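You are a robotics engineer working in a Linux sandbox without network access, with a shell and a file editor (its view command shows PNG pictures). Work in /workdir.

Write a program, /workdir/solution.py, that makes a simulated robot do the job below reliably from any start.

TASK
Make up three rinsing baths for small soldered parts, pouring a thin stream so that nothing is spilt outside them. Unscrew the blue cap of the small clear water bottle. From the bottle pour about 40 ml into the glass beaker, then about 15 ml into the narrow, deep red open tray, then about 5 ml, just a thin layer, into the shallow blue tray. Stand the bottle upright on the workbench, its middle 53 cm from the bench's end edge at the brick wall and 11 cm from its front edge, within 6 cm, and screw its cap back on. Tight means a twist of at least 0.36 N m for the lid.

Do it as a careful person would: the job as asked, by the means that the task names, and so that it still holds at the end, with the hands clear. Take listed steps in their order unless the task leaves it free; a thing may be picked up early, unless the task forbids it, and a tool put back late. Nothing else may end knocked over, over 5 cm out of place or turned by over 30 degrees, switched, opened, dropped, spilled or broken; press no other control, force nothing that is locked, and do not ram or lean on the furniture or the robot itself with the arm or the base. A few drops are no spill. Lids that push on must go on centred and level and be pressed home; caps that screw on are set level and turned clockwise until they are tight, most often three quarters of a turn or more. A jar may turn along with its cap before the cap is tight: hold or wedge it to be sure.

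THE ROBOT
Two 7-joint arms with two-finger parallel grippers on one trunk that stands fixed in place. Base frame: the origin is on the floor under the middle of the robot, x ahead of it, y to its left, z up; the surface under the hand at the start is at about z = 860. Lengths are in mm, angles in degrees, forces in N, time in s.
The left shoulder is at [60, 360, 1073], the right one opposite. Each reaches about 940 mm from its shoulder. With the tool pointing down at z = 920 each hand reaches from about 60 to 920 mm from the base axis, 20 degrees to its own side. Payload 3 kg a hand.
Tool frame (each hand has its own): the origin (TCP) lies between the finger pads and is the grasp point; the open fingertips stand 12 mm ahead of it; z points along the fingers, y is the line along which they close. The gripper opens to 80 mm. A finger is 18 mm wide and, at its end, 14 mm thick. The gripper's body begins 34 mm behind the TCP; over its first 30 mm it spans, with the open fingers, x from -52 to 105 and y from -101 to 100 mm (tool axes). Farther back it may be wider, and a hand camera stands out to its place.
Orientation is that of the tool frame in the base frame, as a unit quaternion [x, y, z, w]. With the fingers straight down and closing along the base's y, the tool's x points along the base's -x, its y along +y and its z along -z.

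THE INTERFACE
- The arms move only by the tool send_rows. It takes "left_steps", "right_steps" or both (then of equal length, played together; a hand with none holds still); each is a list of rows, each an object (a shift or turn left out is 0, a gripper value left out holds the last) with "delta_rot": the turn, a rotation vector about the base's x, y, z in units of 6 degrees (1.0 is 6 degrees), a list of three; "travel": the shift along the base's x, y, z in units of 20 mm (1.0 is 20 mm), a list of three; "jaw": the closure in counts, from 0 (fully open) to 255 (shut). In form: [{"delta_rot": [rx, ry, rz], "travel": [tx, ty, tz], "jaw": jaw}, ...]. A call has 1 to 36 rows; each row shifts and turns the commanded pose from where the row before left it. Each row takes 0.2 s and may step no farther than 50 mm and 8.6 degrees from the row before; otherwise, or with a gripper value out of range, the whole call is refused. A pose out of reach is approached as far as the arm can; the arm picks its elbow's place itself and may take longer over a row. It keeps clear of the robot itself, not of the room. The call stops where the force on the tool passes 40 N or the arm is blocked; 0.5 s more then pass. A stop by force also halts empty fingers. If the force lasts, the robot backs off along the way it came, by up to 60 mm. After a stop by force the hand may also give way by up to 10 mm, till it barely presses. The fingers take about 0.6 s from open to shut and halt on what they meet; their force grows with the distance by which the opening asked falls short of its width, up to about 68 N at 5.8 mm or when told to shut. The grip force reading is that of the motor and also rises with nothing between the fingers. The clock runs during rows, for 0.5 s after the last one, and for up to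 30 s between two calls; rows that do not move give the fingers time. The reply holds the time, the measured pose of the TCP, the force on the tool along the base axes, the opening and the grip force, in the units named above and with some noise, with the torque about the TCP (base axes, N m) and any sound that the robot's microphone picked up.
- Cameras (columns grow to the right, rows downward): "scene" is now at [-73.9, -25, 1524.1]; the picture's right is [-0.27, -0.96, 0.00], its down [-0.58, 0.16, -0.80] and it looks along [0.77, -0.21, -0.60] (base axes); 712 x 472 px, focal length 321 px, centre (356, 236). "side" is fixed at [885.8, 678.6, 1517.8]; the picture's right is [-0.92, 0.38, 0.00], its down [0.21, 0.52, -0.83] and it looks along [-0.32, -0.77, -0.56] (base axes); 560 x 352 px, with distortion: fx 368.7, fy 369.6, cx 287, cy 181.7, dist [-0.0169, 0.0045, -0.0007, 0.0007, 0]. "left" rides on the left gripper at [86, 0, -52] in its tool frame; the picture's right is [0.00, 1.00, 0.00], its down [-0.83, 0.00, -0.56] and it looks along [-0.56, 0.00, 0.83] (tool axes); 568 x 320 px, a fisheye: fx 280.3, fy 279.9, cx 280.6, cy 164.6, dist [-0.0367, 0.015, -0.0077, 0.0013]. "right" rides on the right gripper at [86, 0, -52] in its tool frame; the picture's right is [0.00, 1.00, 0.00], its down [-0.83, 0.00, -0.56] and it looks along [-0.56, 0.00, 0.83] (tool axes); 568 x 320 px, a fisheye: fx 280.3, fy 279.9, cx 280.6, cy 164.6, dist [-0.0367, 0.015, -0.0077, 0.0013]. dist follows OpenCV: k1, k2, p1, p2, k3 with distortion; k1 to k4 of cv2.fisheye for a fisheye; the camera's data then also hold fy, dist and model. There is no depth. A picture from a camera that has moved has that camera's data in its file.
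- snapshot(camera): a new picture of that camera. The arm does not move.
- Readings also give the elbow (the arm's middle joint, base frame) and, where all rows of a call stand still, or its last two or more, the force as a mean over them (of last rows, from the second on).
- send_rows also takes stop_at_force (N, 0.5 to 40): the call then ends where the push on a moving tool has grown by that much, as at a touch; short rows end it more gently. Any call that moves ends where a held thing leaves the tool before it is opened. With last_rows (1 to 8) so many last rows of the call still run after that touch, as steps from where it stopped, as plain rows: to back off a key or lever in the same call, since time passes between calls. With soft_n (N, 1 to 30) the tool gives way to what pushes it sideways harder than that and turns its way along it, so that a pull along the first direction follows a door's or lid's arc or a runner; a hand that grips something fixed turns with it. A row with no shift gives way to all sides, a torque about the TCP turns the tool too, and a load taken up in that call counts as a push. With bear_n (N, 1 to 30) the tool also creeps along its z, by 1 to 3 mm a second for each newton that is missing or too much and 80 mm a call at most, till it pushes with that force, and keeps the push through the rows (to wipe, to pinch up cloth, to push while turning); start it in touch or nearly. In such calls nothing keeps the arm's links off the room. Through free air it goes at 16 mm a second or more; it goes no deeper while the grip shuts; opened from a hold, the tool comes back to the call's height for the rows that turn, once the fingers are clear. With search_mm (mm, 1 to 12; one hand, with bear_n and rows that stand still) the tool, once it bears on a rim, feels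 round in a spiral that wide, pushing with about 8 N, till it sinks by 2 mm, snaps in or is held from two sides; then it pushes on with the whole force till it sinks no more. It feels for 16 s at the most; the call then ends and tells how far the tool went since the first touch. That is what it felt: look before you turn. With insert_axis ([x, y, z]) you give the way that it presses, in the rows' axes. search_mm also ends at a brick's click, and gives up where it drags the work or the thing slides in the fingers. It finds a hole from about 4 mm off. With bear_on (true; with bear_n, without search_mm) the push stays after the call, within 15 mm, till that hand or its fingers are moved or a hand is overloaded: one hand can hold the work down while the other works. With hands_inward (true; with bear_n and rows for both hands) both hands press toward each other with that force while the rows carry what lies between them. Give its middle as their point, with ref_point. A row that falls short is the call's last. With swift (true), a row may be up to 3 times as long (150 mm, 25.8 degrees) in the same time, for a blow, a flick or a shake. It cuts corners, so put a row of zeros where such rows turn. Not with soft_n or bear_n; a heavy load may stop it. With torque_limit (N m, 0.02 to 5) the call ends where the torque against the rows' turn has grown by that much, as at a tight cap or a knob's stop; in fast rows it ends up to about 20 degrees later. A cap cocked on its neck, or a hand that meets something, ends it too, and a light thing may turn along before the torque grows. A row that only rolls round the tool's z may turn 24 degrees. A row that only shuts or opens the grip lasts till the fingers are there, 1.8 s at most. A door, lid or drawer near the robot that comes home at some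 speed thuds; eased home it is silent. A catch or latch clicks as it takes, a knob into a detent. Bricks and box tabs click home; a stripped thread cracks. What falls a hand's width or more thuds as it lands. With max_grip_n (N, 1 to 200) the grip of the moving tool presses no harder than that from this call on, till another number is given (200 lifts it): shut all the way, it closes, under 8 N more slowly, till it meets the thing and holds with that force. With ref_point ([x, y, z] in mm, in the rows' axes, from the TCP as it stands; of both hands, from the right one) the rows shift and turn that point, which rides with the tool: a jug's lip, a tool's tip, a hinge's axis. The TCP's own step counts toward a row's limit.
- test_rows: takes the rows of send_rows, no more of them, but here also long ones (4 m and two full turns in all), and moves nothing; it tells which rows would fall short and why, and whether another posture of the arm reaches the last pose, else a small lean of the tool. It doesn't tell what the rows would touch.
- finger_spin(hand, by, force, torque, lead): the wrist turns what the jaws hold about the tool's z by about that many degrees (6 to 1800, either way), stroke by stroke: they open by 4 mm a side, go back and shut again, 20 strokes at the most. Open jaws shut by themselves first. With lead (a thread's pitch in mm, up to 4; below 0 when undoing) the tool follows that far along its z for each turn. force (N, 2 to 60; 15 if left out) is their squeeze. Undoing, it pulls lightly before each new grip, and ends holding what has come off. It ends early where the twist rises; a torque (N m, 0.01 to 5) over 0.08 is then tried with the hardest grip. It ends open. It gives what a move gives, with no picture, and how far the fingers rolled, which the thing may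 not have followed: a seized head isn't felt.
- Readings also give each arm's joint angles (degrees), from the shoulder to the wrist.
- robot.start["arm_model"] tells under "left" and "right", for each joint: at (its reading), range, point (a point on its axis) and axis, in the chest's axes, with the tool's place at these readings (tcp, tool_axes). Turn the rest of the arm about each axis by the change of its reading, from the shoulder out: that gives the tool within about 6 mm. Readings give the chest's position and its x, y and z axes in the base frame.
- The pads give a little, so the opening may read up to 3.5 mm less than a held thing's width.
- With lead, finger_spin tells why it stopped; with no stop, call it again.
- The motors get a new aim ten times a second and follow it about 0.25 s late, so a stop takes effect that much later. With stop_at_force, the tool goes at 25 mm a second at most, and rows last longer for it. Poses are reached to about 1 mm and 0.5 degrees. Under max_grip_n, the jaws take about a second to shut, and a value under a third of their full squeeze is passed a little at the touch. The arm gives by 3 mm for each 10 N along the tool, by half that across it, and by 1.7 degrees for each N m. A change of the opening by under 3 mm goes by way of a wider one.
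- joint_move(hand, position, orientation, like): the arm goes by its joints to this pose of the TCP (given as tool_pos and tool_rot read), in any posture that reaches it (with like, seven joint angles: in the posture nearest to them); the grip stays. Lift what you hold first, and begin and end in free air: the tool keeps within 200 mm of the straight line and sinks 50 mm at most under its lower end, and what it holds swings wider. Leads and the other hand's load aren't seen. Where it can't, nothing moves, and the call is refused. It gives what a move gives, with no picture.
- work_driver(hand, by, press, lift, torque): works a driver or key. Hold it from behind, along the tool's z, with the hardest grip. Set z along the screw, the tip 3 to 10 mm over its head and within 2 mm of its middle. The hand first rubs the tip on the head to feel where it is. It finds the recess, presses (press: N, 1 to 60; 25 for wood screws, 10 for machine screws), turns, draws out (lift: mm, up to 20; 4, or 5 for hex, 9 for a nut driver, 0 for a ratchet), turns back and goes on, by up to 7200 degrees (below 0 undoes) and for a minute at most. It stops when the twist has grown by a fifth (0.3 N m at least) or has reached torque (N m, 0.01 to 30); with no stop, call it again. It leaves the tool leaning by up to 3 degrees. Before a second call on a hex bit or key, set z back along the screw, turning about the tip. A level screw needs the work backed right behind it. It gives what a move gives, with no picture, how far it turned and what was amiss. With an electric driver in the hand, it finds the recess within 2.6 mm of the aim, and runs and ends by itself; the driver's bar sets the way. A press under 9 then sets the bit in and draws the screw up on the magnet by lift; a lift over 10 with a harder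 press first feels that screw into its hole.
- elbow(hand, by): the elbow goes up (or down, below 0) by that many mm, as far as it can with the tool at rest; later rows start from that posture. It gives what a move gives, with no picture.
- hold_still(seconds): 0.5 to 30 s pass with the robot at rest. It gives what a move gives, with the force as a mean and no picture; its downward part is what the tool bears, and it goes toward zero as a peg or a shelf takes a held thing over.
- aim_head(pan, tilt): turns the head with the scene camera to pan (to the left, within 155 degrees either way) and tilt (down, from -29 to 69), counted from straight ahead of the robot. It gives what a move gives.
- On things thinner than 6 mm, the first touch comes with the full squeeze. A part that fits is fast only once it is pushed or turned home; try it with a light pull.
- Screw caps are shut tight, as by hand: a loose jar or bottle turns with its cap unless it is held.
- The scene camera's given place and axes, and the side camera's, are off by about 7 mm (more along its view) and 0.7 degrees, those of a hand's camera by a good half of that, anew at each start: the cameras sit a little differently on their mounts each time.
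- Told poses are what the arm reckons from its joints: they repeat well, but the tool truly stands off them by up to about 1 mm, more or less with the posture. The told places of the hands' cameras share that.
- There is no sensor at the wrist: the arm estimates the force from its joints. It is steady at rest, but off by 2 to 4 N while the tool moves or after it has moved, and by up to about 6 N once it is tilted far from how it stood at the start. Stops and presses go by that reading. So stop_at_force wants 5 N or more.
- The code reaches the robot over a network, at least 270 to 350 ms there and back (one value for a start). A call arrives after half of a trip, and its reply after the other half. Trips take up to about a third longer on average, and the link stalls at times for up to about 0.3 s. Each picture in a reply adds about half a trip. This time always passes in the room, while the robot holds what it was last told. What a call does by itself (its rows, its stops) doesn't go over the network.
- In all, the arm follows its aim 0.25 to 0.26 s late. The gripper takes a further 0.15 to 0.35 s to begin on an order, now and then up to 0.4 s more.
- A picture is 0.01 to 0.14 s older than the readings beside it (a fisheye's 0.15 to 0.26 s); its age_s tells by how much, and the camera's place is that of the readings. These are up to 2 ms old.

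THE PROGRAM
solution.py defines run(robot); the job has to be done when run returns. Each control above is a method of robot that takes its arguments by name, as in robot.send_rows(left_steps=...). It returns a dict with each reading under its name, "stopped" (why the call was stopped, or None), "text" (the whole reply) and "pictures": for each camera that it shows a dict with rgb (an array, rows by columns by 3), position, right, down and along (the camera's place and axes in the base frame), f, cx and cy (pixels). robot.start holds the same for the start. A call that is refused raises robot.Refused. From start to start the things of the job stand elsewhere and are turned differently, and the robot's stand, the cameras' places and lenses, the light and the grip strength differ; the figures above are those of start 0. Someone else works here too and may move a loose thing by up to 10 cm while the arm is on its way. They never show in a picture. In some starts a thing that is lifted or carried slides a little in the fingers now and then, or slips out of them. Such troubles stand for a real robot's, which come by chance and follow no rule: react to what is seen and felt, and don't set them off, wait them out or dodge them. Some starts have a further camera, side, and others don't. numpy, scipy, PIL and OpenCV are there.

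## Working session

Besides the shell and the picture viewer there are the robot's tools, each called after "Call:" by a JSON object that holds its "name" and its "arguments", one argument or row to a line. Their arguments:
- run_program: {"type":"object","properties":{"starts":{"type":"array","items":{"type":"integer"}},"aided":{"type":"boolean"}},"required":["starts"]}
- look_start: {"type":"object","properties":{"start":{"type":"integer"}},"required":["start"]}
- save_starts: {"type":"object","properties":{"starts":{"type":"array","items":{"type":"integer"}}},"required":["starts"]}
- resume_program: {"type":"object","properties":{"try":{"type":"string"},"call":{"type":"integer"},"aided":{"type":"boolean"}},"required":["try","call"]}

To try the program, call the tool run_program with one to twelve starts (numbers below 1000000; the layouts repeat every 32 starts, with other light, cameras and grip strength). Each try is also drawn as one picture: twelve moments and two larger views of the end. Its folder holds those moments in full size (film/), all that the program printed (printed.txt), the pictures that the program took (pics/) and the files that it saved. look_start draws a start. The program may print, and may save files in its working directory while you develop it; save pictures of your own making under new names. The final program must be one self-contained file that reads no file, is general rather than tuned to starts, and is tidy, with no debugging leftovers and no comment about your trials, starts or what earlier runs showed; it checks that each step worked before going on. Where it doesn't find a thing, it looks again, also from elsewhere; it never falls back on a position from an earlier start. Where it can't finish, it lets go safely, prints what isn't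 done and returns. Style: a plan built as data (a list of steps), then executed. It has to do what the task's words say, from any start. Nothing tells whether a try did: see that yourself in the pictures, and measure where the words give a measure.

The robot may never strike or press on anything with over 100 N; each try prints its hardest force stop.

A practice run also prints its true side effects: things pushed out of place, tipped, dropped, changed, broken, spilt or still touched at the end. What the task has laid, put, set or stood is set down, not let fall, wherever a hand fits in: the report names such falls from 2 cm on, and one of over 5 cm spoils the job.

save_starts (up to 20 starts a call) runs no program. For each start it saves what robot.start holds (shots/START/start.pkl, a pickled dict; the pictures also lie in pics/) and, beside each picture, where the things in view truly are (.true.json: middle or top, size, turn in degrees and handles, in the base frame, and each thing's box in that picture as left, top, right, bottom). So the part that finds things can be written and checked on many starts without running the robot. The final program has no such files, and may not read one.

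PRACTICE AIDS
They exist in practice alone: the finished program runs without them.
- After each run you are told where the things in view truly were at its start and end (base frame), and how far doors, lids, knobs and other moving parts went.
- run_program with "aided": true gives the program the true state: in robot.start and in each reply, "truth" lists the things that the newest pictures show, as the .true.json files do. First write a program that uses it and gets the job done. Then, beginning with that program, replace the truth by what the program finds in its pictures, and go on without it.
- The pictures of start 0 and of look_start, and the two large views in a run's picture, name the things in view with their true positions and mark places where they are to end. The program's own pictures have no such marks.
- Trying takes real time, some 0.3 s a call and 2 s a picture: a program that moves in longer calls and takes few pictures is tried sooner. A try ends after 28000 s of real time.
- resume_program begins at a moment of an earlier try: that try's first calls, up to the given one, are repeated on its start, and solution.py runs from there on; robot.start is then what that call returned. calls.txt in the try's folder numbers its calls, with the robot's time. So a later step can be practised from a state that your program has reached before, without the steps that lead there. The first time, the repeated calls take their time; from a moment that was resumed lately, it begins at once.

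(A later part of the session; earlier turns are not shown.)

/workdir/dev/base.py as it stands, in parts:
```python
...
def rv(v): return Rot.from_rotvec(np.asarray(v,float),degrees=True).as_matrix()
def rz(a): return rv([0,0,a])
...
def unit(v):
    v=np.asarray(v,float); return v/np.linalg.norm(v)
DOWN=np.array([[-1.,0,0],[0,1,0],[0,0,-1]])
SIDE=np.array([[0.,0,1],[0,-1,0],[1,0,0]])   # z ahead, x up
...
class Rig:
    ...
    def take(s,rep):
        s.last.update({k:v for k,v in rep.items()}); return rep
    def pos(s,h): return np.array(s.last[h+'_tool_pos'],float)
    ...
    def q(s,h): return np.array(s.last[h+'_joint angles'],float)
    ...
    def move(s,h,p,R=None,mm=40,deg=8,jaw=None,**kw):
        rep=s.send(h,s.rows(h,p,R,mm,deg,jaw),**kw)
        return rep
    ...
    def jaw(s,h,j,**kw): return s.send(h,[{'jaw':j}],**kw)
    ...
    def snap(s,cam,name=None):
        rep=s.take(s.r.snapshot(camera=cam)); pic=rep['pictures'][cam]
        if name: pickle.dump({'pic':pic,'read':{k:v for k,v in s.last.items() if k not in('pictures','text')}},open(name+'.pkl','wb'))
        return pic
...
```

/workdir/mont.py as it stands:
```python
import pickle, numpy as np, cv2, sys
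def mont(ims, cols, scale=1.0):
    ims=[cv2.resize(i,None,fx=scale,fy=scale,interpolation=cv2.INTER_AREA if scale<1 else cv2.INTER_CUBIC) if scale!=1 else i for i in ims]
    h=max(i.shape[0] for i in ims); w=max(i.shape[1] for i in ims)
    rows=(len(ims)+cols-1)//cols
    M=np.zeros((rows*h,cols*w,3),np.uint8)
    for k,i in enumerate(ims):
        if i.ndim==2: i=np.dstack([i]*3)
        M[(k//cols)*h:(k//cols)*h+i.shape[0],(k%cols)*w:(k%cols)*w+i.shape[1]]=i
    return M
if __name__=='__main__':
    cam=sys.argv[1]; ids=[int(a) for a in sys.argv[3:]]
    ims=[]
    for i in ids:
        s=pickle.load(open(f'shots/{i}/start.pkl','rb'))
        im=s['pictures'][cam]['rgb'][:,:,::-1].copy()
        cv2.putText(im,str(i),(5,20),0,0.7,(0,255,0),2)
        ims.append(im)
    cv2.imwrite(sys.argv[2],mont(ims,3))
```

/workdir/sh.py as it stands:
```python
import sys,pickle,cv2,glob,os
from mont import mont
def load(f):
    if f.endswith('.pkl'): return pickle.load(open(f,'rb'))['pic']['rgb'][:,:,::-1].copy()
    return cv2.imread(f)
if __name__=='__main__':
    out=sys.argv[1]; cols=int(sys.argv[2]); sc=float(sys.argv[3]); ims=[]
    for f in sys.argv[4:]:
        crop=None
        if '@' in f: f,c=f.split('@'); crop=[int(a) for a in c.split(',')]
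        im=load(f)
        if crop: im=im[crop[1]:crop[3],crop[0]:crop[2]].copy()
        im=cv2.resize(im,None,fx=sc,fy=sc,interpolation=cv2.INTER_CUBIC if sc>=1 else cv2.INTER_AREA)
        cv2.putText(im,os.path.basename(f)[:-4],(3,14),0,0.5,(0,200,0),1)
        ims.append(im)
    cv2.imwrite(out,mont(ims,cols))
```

View /workdir/v/a.png

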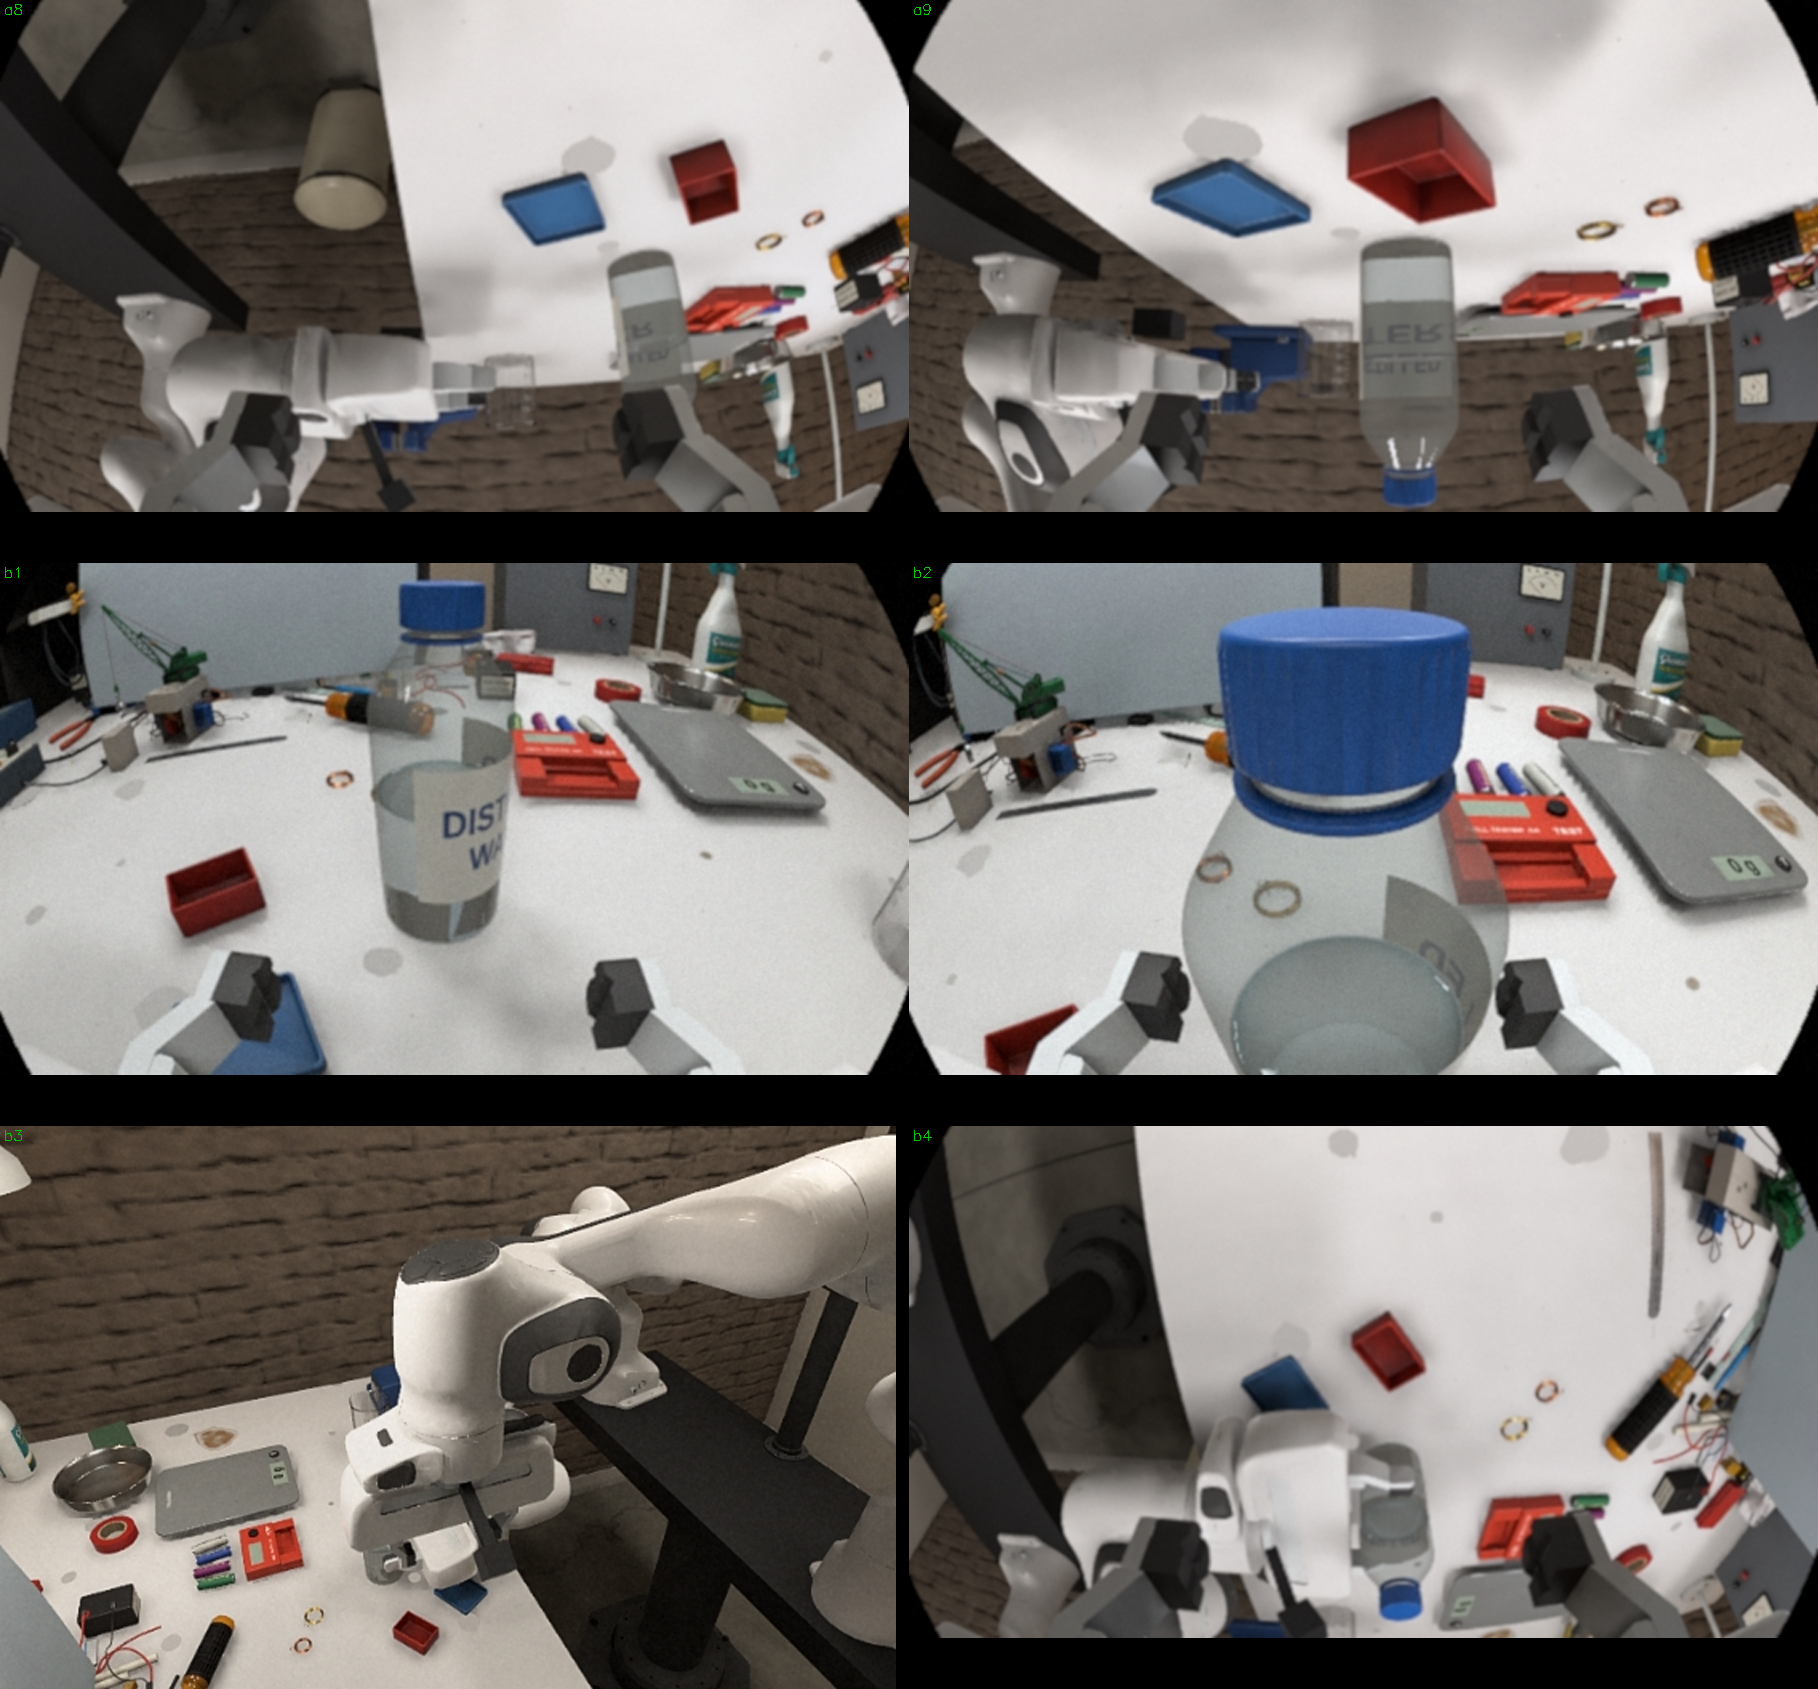

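View /workdir/v/b.png

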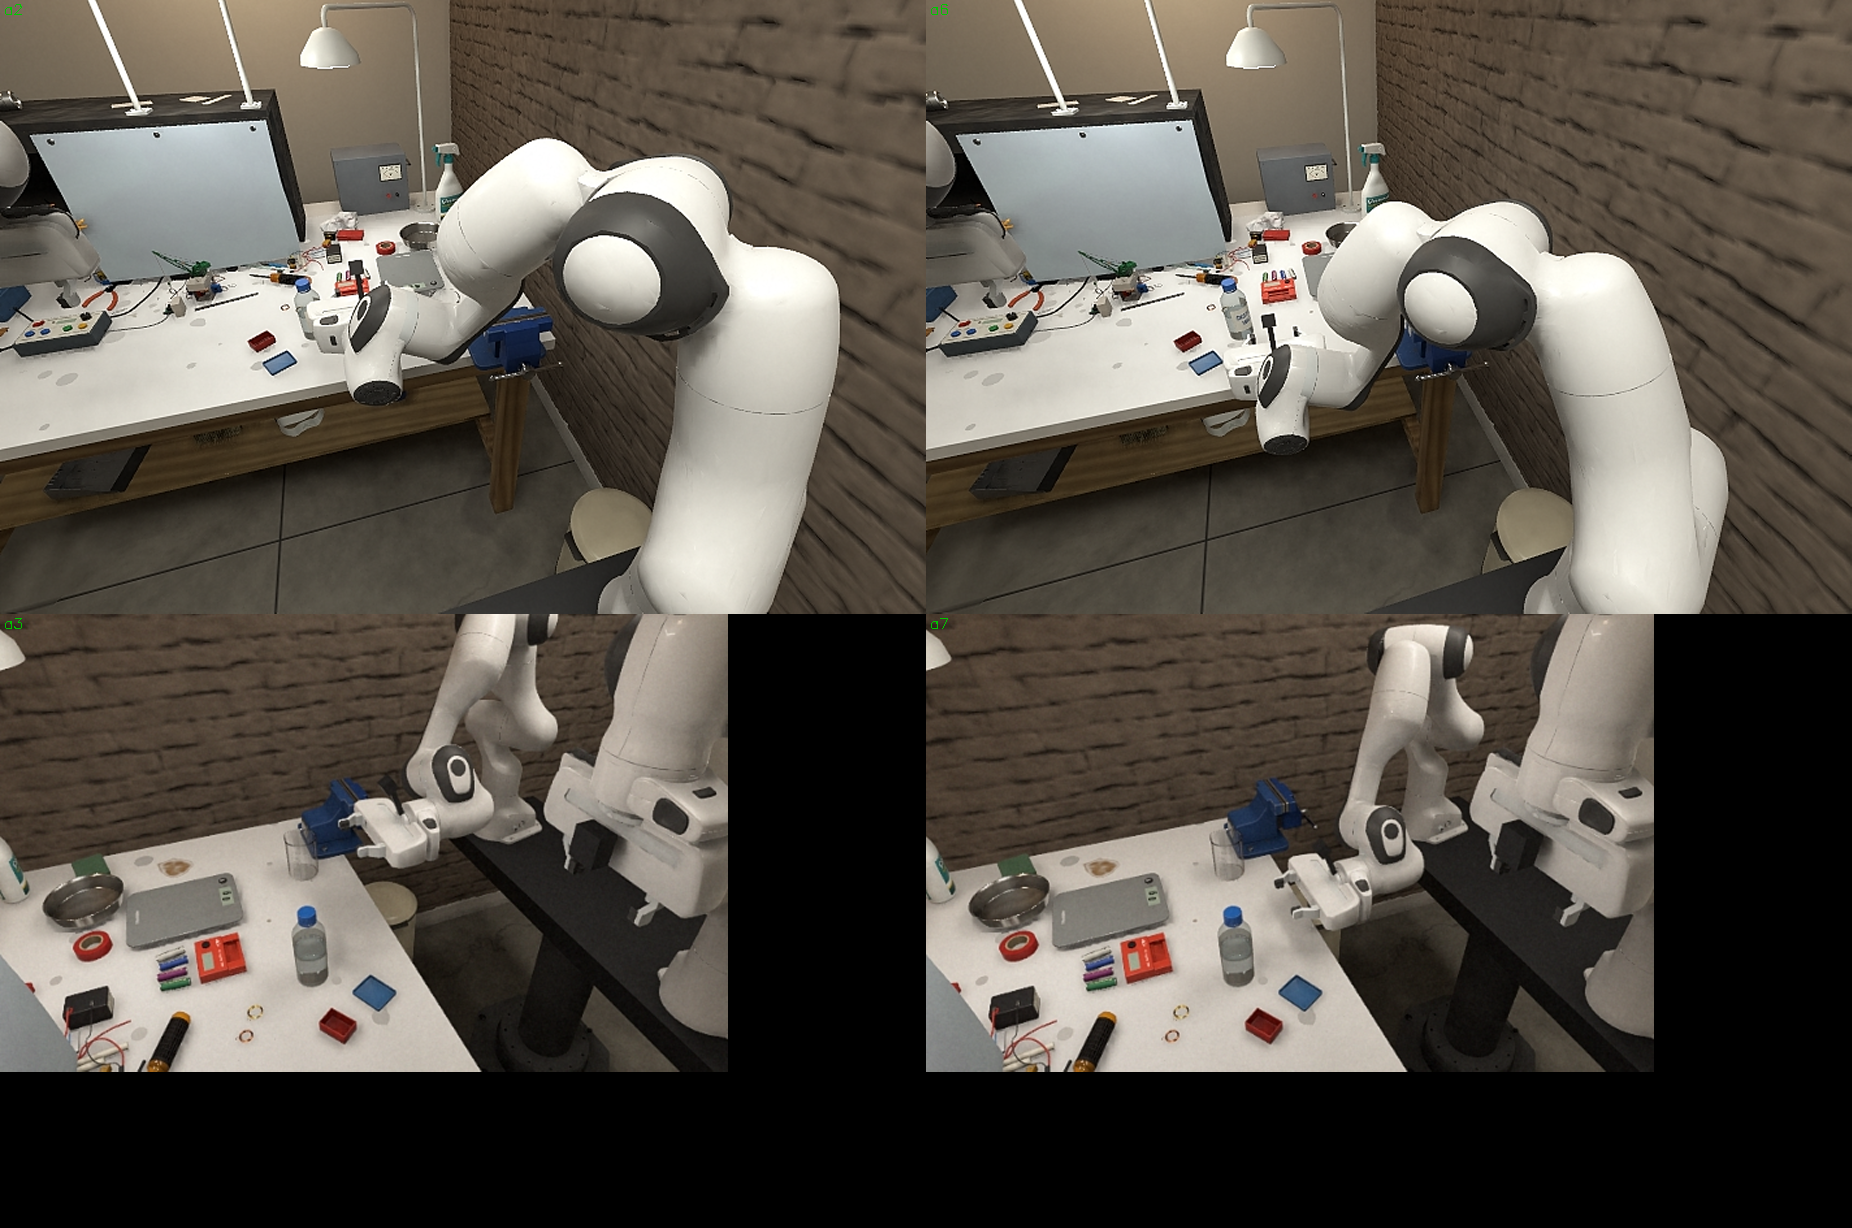

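```bash
cd /workdir; cat >> dev/base.py <<'E'
def short(g,h,tag=''):
    print(tag,h,g.pos(h),g.last[h+'_tool_rot'],g.q(h),'F',g.last[h+'_wrist_force'],g.last[h+'_moment'],'w',g.last[h+'_grip_width'],g.last[h+'_grasp_force'],'t',g.last['time_s'])
def extra(rep):
    return {k:v for k,v in rep.items() if not k.startswith(('left','right','chest','head')) and k not in('text','pictures','truth','arm_model')}
def tr(g,*names):
    for t in g.last.get('truth') or []:
        if t['name'] in names: print('   ',{k:v for k,v in t.items() if k not in('size','box')})
E
cat > dev/e2.py <<'E'
def run(robot):
    g=Rig(robot)
    g.move('left',[500,400,1200],DOWN)
    n=unit([1,0,-1])
    g.move('right',[600,-150,1120],rv(-90*n)@DOWN)
    g.move('right',[640,-20,1050],SIDE)
    g.move('right',[660,103,920],SIDE); short(g,'right')
    g.snap('right','b1')
    g.move('right',[768,103,920],SIDE,mm=15); short(g,'right')
    g.snap('right','b2')
    rep=g.jaw('right',255,max_grip_n=40); short(g,'right'); print(extra(rep))
    g.snap('right','b3'); tr(g,'water bottle','lid')
    RL=rz(-90)@DOWN
    g.move('left',[768,103,1100],RL); short(g,'left')
    g.snap('left','b4')
    g.move('left',[768,103,1008],RL,mm=15); short(g,'left')
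    g.snap('left','b5'); g.snap('right','b6')
    rep=g.take(robot.finger_spin(hand='left',by=-720,force=40,torque=1.5,lead=-3)); print(extra(rep)); short(g,'left'); short(g,'right')
    g.snap('right','b7'); tr(g,'water bottle','lid')
    g.move('left',g.pos('left')+[0,0,30],None,mm=10); short(g,'left')
    g.snap('right','b8'); tr(g,'water bottle','lid'); g.snap('left','b9')
E
cat dev/base.py dev/e2.py > solution.py
```

```text
(no output)
```

Call:
{"name": "run_program", "arguments": {
  "starts": [0],
  "aided": true
}}

```text
start 0: the program ran to its end; ended at 32 s after 19 calls; force stops 0; side effects: water bottle is still touched; picture: runs/005_start0/film.png
truly, at the start (base frame, mm): water bottle middle [768.0, 103.0, 934.0], turned -18.0 degrees; lab beaker middle [701.0, -206.0, 907.0], turned 143.0 degrees; small red tray middle [762.0, 224.0, 870.0], turned 35.0 degrees; blue load tray middle [682.0, 181.0, 864.0], turned -62.0 degrees; workbench right end top [780.0, -120.0, 860.0], turned -90.0 degrees; vice jaw middle [545.0, -320.0, 930.0], slid to 0.0 (shut 0.0, open 80.0); vice screw bar middle [470.0, -320.0, 906.0], turned to 0.0 degrees (shut 0.0, open 200.0); lid middle [768.0, 103.0, 1003.0], turned -18.0 degrees; parts scale tare button middle [879.0, -215.0, 879.0], slid to -0.0 (shut 0.0, open 2.0)
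truly, at the end (base frame, mm): water bottle middle [768.0, 104.0, 934.0], turned -18.0 degrees; lab beaker middle [701.0, -206.0, 907.0], turned 143.0 degrees; small red tray middle [762.0, 224.0, 870.0], turned 35.0 degrees; blue load tray middle [682.0, 181.0, 864.0], turned -62.0 degrees; workbench right end top [780.0, -120.0, 860.0], turned -90.0 degrees; lid middle [768.0, 104.0, 1004.0], turned -18.0 degrees; brass wire coil middle [880.0, 144.0, 862.0], turned 130.0 degrees; copper wire coil middle [903.0, 182.0, 862.0], turned 90.0 degrees; cell tester middle [915.0, 5.0, 871.0], turned -90.0 degrees; test button middle [935.0, -22.0, 884.0], slid to -0.0 (shut 0.0, open 3.0); AA cell middle [996.0, 38.0, 867.0], turned -6.0 degrees; AA cell middle [1000.0, 12.0, 867.0], turned -1.0 degrees; big flat screwdriver middle [1030.0, 202.0, 875.0], turned 63.0 degrees; AA cell middle [996.0, -14.0, 867.0], turned 4.0 degrees; AA cell middle [1000.0, -40.0, 867.0], turned 9.0 degrees; steel rule middle [973.0, 333.0, 860.0], turned -77.0 degrees
truly, parts that move: vice jaw slides from 0 (shut) to 80 (open) mm: 0 at the start, 0 to 0 on the way, 0 at the end; vice screw bar turns from 0 (shut) to 200 (open) degrees: 0 at the start, 0 to 0 on the way, 0 at the end; parts scale tare button slides from 0 (shut) to 2 (open) mm: -0 at the start, -0 to -0 on the way, -0 at the end; test button slides from 0 (shut) to 3 (open) mm: -0 at the start, -0 to -0 on the way, -0 at the end
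 right [660.4 103.1 920.7] [0.707, -0.001, 0.707, 0.001] [  36.7   43.3   12.   100.2 -131.2   70.2  -32.9] F [0.7, -1.1, 4.5] [0.11, 0.19, 0.22] w 80.0 0.0 t 10.6
 right [768.4 103.  919.1] [0.707, 0.001, 0.707, -0.001] [  32.9   55.7    9.1   77.  -134.2   58.   -38.2] F [0.3, -1.4, 3.7] [0.02, 0.34, 0.39] w 80.0 0.1 t 13.4
 right [768.4 103.1 919.8] [0.707, 0.001, 0.707, -0.001] [  32.9   55.6    9.1   77.  -134.3   58.   -38. ] F [0.8, -1.6, 3.3] [0.06, 0.34, 0.36] w 53.9 41.1 t 16.1
{'stopped': None, 'time_s': 16.1}
    {'name': 'water bottle', 'centre': [768.0, 104.0, 934.0], 'yaw': -18.0, 'tilt': 0, 'foot_top_z': [860.0, 1008.0]}
    {'name': 'lid', 'centre': [768.0, 104.0, 1004.0], 'yaw': -18.0, 'tilt': 0, 'foot_top_z': [995.0, 1012.0]}
 left [ 767.4  103.8 1100.6] [0.707, 0.708, 0.001, -0.002] [ 15.6  43.6   8.4  49.7  -5.9  87.2 -67.8] F [-0.2, -0.9, 0.2] [-0.01, -0.07, -0.1] w 80.0 0.0 t 20.5
 left [ 765.7  102.7 1027. ] [0.706, 0.708, -0.011, -0.005] [ 14.3  43.1   9.   61.3  -5.3  77.1 -67.7] F [-3.5, -0.6, 30.0] [0.13, 1.66, -0.16] w 80.0 0.4 t 23.2
{'stopped': 'the jaws are shut, and hold nothing', 'time_s': 29.1, 'fingers rolled': 0.0, 'strokes': 0}
 left [ 766.4  102.6 1024.7] [0.706, 0.708, -0.024, -0.022] [ 14.6  46.    9.   56.2  -5.1  81.7 -67.8] F [0.7, 0.2, 0.3] [0.03, -0.02, -0.08] w 0.0 51.9 t 29.1
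 right [768.1 103.3 919.7] [0.707, 0.002, 0.707, -0.002] [  33.    55.6    9.1   77.  -134.2   58.   -38. ] F [1.0, -2.6, 3.3] [0.18, 0.28, 0.39] w 53.9 40.8 t 29.1
    {'name': 'water bottle', 'centre': [768.0, 104.0, 934.0], 'yaw': -18.0, 'tilt': 0, 'foot_top_z': [860.0, 1008.0]}
    {'name': 'lid', 'centre': [768.0, 104.0, 1004.0], 'yaw': -18.0, 'tilt': 0, 'foot_top_z': [995.0, 1012.0]}
 left [ 766.7  102.4 1054. ] [0.706, 0.708, -0.024, -0.022] [ 15.   46.5   9.1  50.9  -5.1  86.4 -67.9] F [-0.2, -2.0, 1.1] [0.27, -0.02, -0.19] w 0.0 51.5 t 31.0
    {'name': 'water bottle', 'centre': [768.0, 104.0, 934.0], 'yaw': -18.0, 'tilt': 0, 'foot_top_z': [860.0, 1008.0]}
    {'name': 'lid', 'centre': [768.0, 104.0, 1004.0], 'yaw': -18.0, 'tilt': 0, 'foot_top_z': [995.0, 1012.0]}
```

```bash
cd /workdir; R=runs/005_start0; python3 sh.py v/a.png 2 1.3 $R/b3.pkl $R/b4.pkl $R/b5.pkl $R/b6.pkl $R/film/08* $R/film/09*; ls $R/film
```

```text
00_0s.png
01_5s.png
02_5s.png
03_11s.png
04_11s.png
05_16s.png
06_16s.png
07_23s.png
08_23s.png
09_29s.png
10_29s.png
11_32s.png
```

View /workdir/v/a.png

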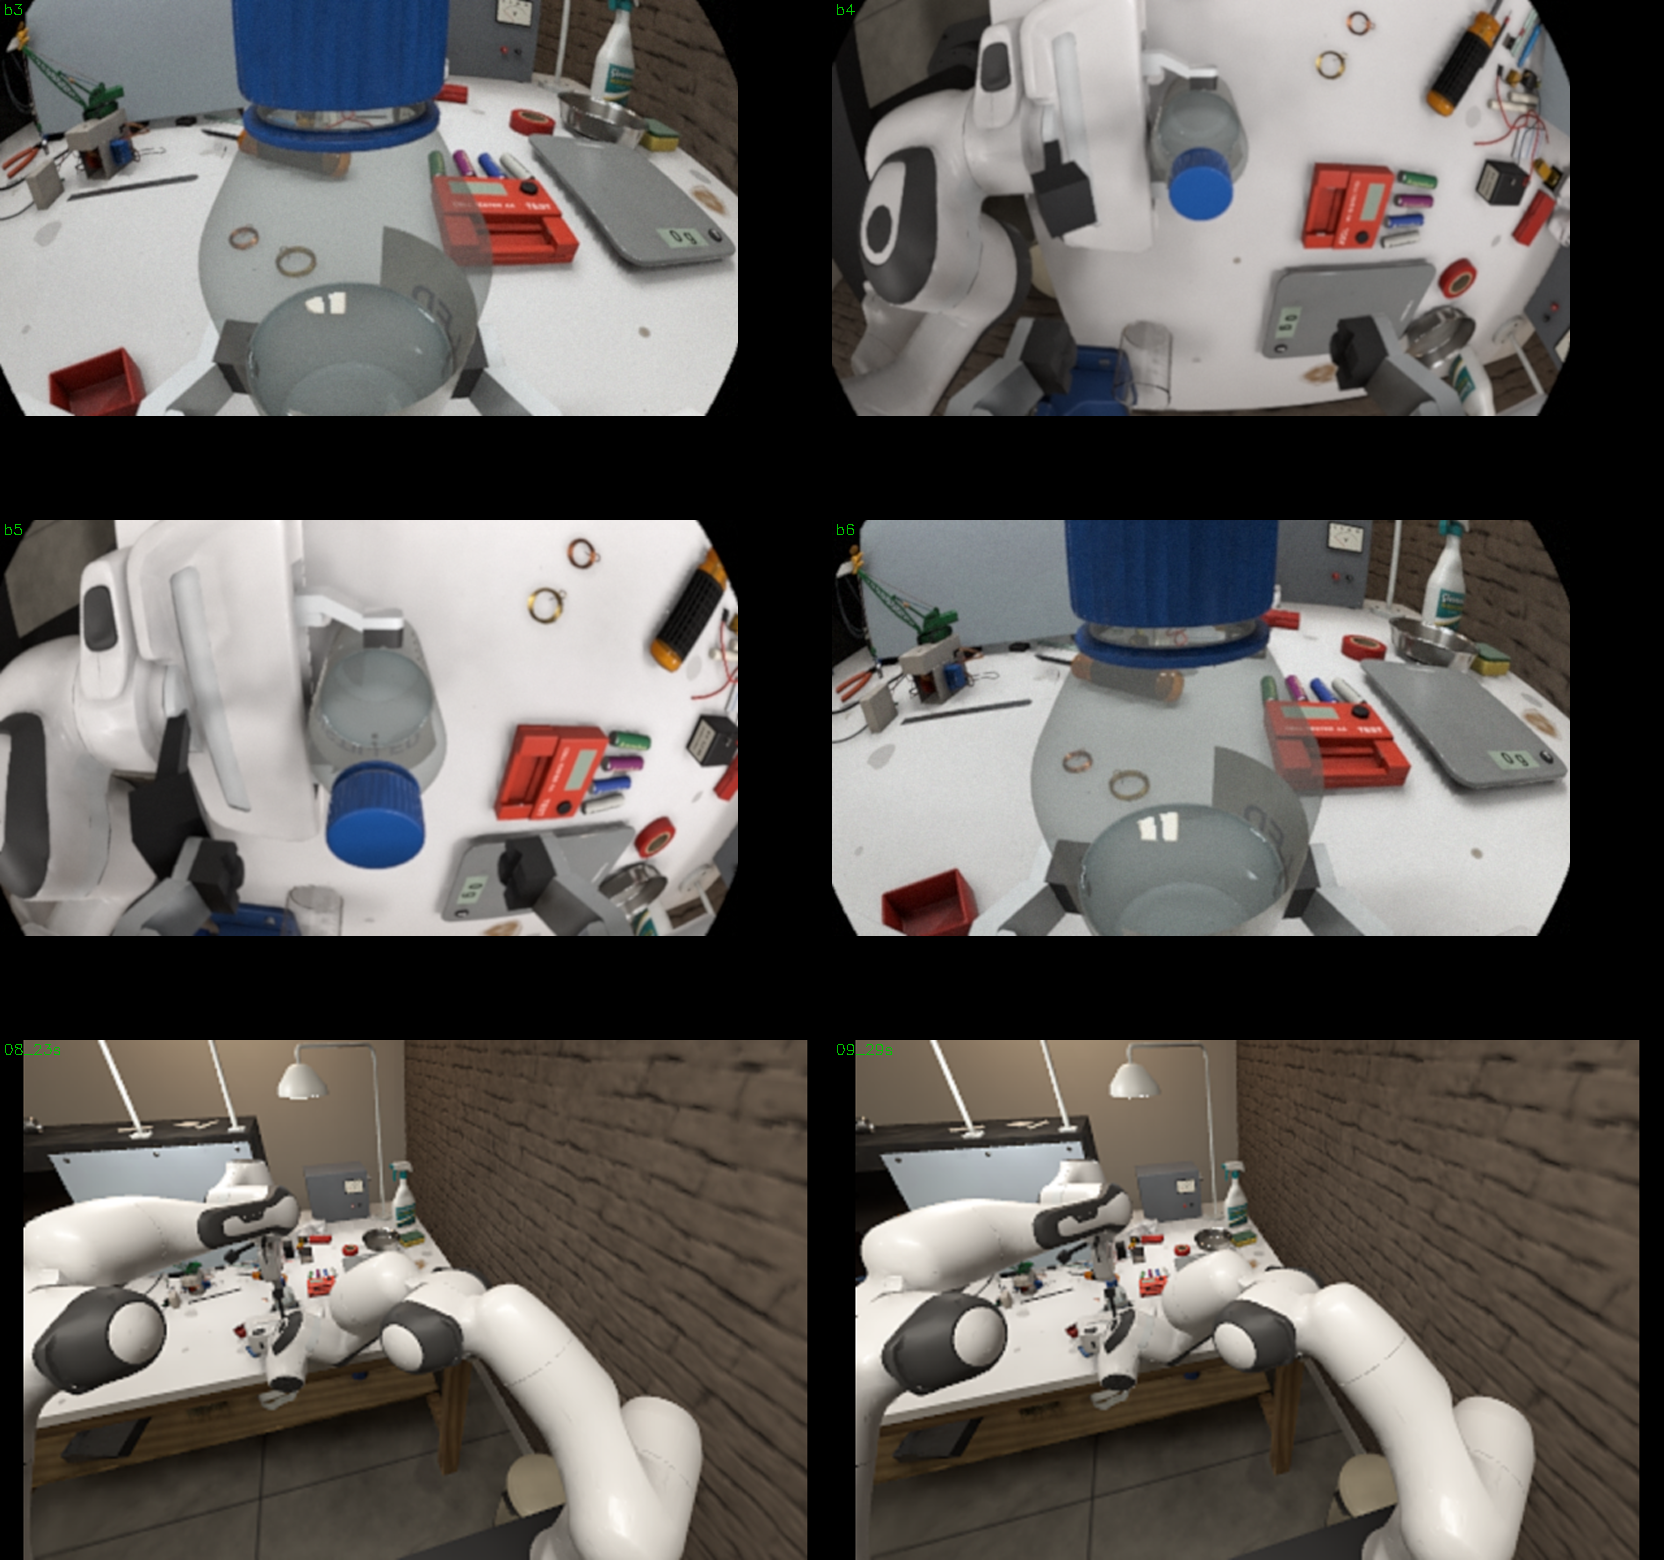

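```bash
cd /workdir; cat > dev/e2.py <<'E'
def run(robot):
    g=Rig(robot)
    g.move('left',[500,400,1200],DOWN)
    n=unit([1,0,-1])
    g.move('right',[600,-150,1120],rv(-90*n)@DOWN)
    g.move('right',[640,-20,1050],SIDE)
    g.move('right',[660,103,930],SIDE)
    g.move('right',[680,60,930],SIDE)
    g.move('right',[680,60,880],SIDE,mm=5,stop_at_force=6); short(g,'right','touch')
    g.snap('scene','c0'); g.snap('side','c1')
    g.move('right',[680,103,915],SIDE)
    g.move('right',[766,103,915],SIDE,mm=15); short(g,'right')
    rep=g.jaw('right',255,max_grip_n=40); short(g,'right'); print(extra(rep))
    RL=rz(-45)@DOWN
    g.move('left',[768,103,1100],RL,jaw=115); short(g,'left')
    g.move('left',[768,103,1007],RL,mm=15); short(g,'left')
    g.snap('left','b5'); g.snap('right','b6')
    for i in range(6):
        rep=g.take(robot.finger_spin(hand='left',by=-90,force=40,torque=1.5,lead=-3)); print(extra(rep)); short(g,'left'); short(g,'right')
        g.snap('right','d%d'%i); tr(g,'water bottle','lid')
        if g.last['left_grasp_force']>10: break
    g.move('left',g.pos('left')+[0,0,30],None,mm=10); short(g,'left')
    g.snap('right','b8'); tr(g,'water bottle','lid'); g.snap('left','b9')
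E
cat dev/base.py dev/e2.py > solution.py
```

```text
(no output)
```

Call:
{"name": "run_program", "arguments": {
  "starts": [0],
  "aided": true
}}

```text
start 0: the program ran to its end; ended at 132 s after 30 calls; force stops 0; side effects: water bottle is still touched; picture: runs/006_start0/film.png
truly, at the start (base frame, mm): water bottle middle [768.0, 103.0, 934.0], turned -18.0 degrees; lab beaker middle [701.0, -206.0, 907.0], turned 143.0 degrees; small red tray middle [762.0, 224.0, 870.0], turned 35.0 degrees; blue load tray middle [682.0, 181.0, 864.0], turned -62.0 degrees; workbench right end top [780.0, -120.0, 860.0], turned -90.0 degrees; vice jaw middle [545.0, -320.0, 930.0], slid to 0.0 (shut 0.0, open 80.0); vice screw bar middle [470.0, -320.0, 906.0], turned to 0.0 degrees (shut 0.0, open 200.0); lid middle [768.0, 103.0, 1003.0], turned -18.0 degrees; parts scale tare button middle [879.0, -215.0, 879.0], slid to -0.0 (shut 0.0, open 2.0)
truly, at the end (base frame, mm): water bottle middle [767.0, 103.0, 934.0], turned -15.0 degrees; lab beaker middle [701.0, -206.0, 907.0], turned 143.0 degrees; small red tray middle [762.0, 224.0, 870.0], turned 35.0 degrees; blue load tray middle [682.0, 181.0, 864.0], turned -62.0 degrees; workbench right end top [780.0, -120.0, 860.0], turned -90.0 degrees; lid middle [767.0, 104.0, 1007.0], turned 164.0 degrees; brass wire coil middle [880.0, 144.0, 862.0], turned 130.0 degrees; copper wire coil middle [903.0, 182.0, 862.0], turned 90.0 degrees; cell tester middle [915.0, 5.0, 871.0], turned -90.0 degrees; test button middle [935.0, -22.0, 884.0], slid to -0.0 (shut 0.0, open 3.0); AA cell middle [996.0, 38.0, 867.0], turned -6.0 degrees; AA cell middle [1000.0, 12.0, 867.0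], turned -1.0 degrees; big flat screwdriver middle [1030.0, 202.0, 875.0], turned 63.0 degrees; AA cell middle [996.0, -14.0, 867.0], turned 4.0 degrees; AA cell middle [1000.0, -40.0, 867.0], turned 9.0 degrees; steel rule middle [973.0, 333.0, 860.0], turned -77.0 degrees
truly, parts that move: vice jaw slides from 0 (shut) to 80 (open) mm: 0 at the start, 0 to 0 on the way, 0 at the end; vice screw bar turns from 0 (shut) to 200 (open) degrees: 0 at the start, 0 to 0 on the way, 0 at the end; parts scale tare button slides from 0 (shut) to 2 (open) mm: -0 at the start, -0 to -0 on the way, -0 at the end; test button slides from 0 (shut) to 3 (open) mm: -0 at the start, -0 to -0 on the way, -0 at the end
0.36] w 53.7 43.7 t 73.8
    {'name': 'water bottle', 'centre': [767.0, 103.0, 934.0], 'yaw': -15.0, 'tilt': 0, 'foot_top_z': [860.0, 1008.0]}
    {'name': 'lid', 'centre': [767.0, 103.0, 1006.0], 'yaw': -108.0, 'tilt': 0, 'foot_top_z': [998.0, 1015.0]}
{'stopped': None, 'time_s': 89.6, 'fingers rolled': -90.0, 'strokes': 2}
 left [ 766.9  104.2 1009.7] [-0.609, 0.793, 0.001, 0.0] [26.1 42.5 -9.8 65.1  6.9 73.  91.9] F [0.3, 1.0, 3.7] [-0.11, -0.06, 0.01] w 43.9 0.0 t 89.6
 right [765.2 102.8 915.3] [0.708, 0.002, 0.706, -0.003] [  33.5   55.5    8.5   77.7 -133.9   58.1  -37.4] F [2.0, -2.0, 3.2] [0.04, 0.17, 0.29] w 53.7 43.9 t 89.6
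    {'name': 'water bottle', 'centre': [767.0, 103.0, 934.0], 'yaw': -15.0, 'tilt': 0, 'foot_top_z': [860.0, 1008.0]}
    {'name': 'lid', 'centre': [767.0, 104.0, 1007.0], 'yaw': -17.0, 'tilt': 0, 'foot_top_z': [998.0, 1015.0]}
{'stopped': None, 'time_s': 113.1, 'fingers rolled': -90.0, 'strokes': 2}
 left [ 766.2  104.  1010. ] [-0.383, 0.924, -0.001, 0.0] [23.  41.9 -4.8 65.6  3.5 72.6 63.4] F [0.4, -0.4, 2.8] [-0.01, 0.01, -0.01] w 44.5 0.0 t 113.1
 right [765.2 102.7 915.3] [0.708, 0.002, 0.707, -0.003] [  33.5   55.5    8.5   77.7 -133.9   58.1  -37.4] F [2.2, -1.7, 3.8] [0.05, 0.34, 0.29] w 53.7 43.8 t 113.1
    {'name': 'water bottle', 'centre': [767.0, 103.0, 934.0], 'yaw': -15.0, 'tilt': 0, 'foot_top_z': [860.0, 1008.0]}
    {'name': 'lid', 'centre': [767.0, 104.0, 1007.0], 'yaw': 73.0, 'tilt': 0, 'foot_top_z': [998.0, 1015.0]}
{'stopped': None, 'time_s': 128.8, 'fingers rolled': -90.0, 'strokes': 2}
 left [ 766.4  104.3 1011.2] [-0.609, 0.793, -0.001, -0.003] [25.7 42.2 -9.2 65.2  6.7 73.2 92. ] F [-0.7, 0.5, 0.9] [-0.03, -0.05, 0.0] w 44.9 0.1 t 128.8
 right [765.3 102.6 915.3] [0.708, 0.002, 0.707, -0.003] [  33.5   55.5    8.5   77.7 -133.9   58.1  -37.4] F [1.7, -1.1, 3.8] [0.06, 0.38, 0.22] w 53.7 43.7 t 128.8
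    {'name': 'water bottle', 'centre': [767.0, 103.0, 934.0], 'yaw': -15.0, 'tilt': 0, 'foot_top_z': [860.0, 1008.0]}
    {'name': 'lid', 'centre': [767.0, 104.0, 1007.0], 'yaw': 164.0, 'tilt': 0, 'foot_top_z': [999.0, 1015.0]}
 left [ 766.1  104.  1041.1] [-0.609, 0.793, -0.001, -0.003] [25.5 41.7 -9.2 61.8  6.6 77.1 92.3] F [0.3, -0.2, 0.1] [-0.04, 0.14, 0.01] w 44.9 0.0 t 130.7
    {'name': 'water bottle', 'centre': [767.0, 103.0, 934.0], 'yaw': -15.0, 'tilt': 0, 'foot_top_z': [860.0, 1008.0]}
    {'name': 'lid', 'centre': [767.0, 104.0, 1007.0], 'yaw': 164.0, 'tilt': 0, 'foot_top_z': [999.0, 1015.0]}
```

```bash
cd /workdir; cut -c1-230 runs/006_start0/printed.txt | grep -v "water bottle" | head -24; R=runs/006_start0; python3 sh.py v/a.png 3 1.0 $R/b5.pkl $R/b6.pkl $R/d0.pkl $R/d2.pkl $R/d5.pkl $R/b9.pkl
```

```text
STOP right stopped in row 5 (right hand): the force on the tool changed by as much as was asked; the commanded pose now lies on the row's line, as far along as the tool got
touch right [679.6  60.9 912.3] [0.707, 0.0, 0.707, -0.001] [  34.4   41.8    9.5  103.4 -134.8   68.   -28.9] F [1.6, -2.1, 4.2] [0.19, 0.25, 0.43] w 80.0 0.1 t 12.9
 right [765.6 103.1 915.2] [0.707, 0.002, 0.707, -0.002] [  33.4   55.7    8.6   77.5 -134.    58.2  -37.5] F [0.2, -0.9, 3.1] [-0.01, 0.08, 0.2] w 80.0 0.0 t 17.0
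 right [765.6 103.2 915.4] [0.707, 0.002, 0.707, -0.003] [  33.4   55.6    8.6   77.5 -134.1   58.2  -37.3] F [0.7, -0.9, 2.7] [0.11, 0.0, 0.22] w 54.1 40.7 t 19.3
{'stopped': None, 'time_s': 19.3}
 left [ 768.  103. 1101.] [0.383, 0.924, -0.001, 0.001] [ 16.   43.8   7.7  49.3  -5.3  87.2 -23.2] F [-0.5, 0.2, 1.4] [-0.05, -0.11, -0.09] w 44.0 0.1 t 22.2
 left [ 767.9  102.4 1005.7] [0.382, 0.924, -0.001, 0.001] [ 15.1  42.8   7.7  65.   -5.4  72.5 -22.6] F [0.5, -0.7, 0.3] [-0.03, 0.01, 0.08] w 44.0 0.2 t 24.5
{'stopped': None, 'time_s': 34.4, 'fingers rolled': -90.0, 'strokes': 2}
 left [ 767.7  103.4 1007. ] [-0.382, 0.924, 0.002, 0.0] [24.  42.6 -6.3 65.   4.3 72.8 62.9] F [-0.4, -1.1, 3.2] [0.09, -0.14, -0.01] w 44.5 0.0 t 34.4
 right [765.1 102.8 915.3] [0.708, 0.002, 0.707, -0.002] [  33.5   55.5    8.6   77.7 -133.9   58.1  -37.5] F [0.2, -2.1, 4.5] [0.07, 0.29, 0.36] w 53.7 44.5 t 34.4
    {'name': 'lid', 'centre': [767.0, 103.0, 1004.0], 'yaw': 72.0, 'tilt': 0, 'foot_top_z': [996.0, 1013.0]}
{'stopped': None, 'time_s': 50.0, 'fingers rolled': -90.0, 'strokes': 2}
 left [ 767.1  103.7 1007.9] [-0.609, 0.793, 0.002, 0.0] [ 26.7  42.8 -10.6  64.9   7.3  73.1  91.7] F [1.3, -1.0, 0.3] [0.13, 0.08, 0.01] w 43.9 0.0 t 50.0
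 right [765.2 102.8 915.3] [0.707, 0.002, 0.707, -0.002] [  33.5   55.5    8.5   77.6 -133.9   58.2  -37.4] F [2.6, -2.0, 4.5] [0.06, 0.31, 0.42] w 53.7 44.1 t 50.0
    {'name': 'lid', 'centre': [767.0, 103.0, 1005.0], 'yaw': 162.0, 'tilt': 0, 'foot_top_z': [997.0, 1013.0]}
{'stopped': None, 'time_s': 73.8, 'fingers rolled': -90.0, 'strokes': 2}
 left [ 767.1  104.  1009.3] [-0.384, 0.923, 0.002, 0.0] [23.5 42.4 -5.5 65.   3.7 73.  63.5] F [1.6, -1.6, 0.3] [0.1, 0.13, -0.03] w 44.5 0.0 t 73.8
 right [765.2 102.8 915.3] [0.708, 0.002, 0.707, -0.003] [  33.5   55.5    8.5   77.6 -133.9   58.1  -37.5] F [3.0, -2.4, 4.3] [0.11, 0.3, 0.36] w 53.7 43.7 t 73.8
    {'name': 'lid', 'centre': [767.0, 103.0, 1006.0], 'yaw': -108.0, 'tilt': 0, 'foot_top_z': [998.0, 1015.0]}
{'stopped': None, 'time_s': 89.6, 'fingers rolled': -90.0, 'strokes': 2}
 left [ 766.9  104.2 1009.7] [-0.609, 0.793, 0.001, 0.0] [26.1 42.5 -9.8 65.1  6.9 73.  91.9] F [0.3, 1.0, 3.7] [-0.11, -0.06, 0.01] w 43.9 0.0 t 89.6
 right [765.2 102.8 915.3] [0.708, 0.002, 0.706, -0.003] [  33.5   55.5    8.5   77.7 -133.9   58.1  -37.4] F [2.0, -2.0, 3.2] [0.04, 0.17, 0.29] w 53.7 43.9 t 89.6
    {'name': 'lid', 'centre': [767.0, 104.0, 1007.0], 'yaw': -17.0, 'tilt': 0, 'foot_top_z': [998.0, 1015.0]}
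{'stopped': None, 'time_s': 113.1, 'fingers rolled': -90.0, 'strokes': 2}
```

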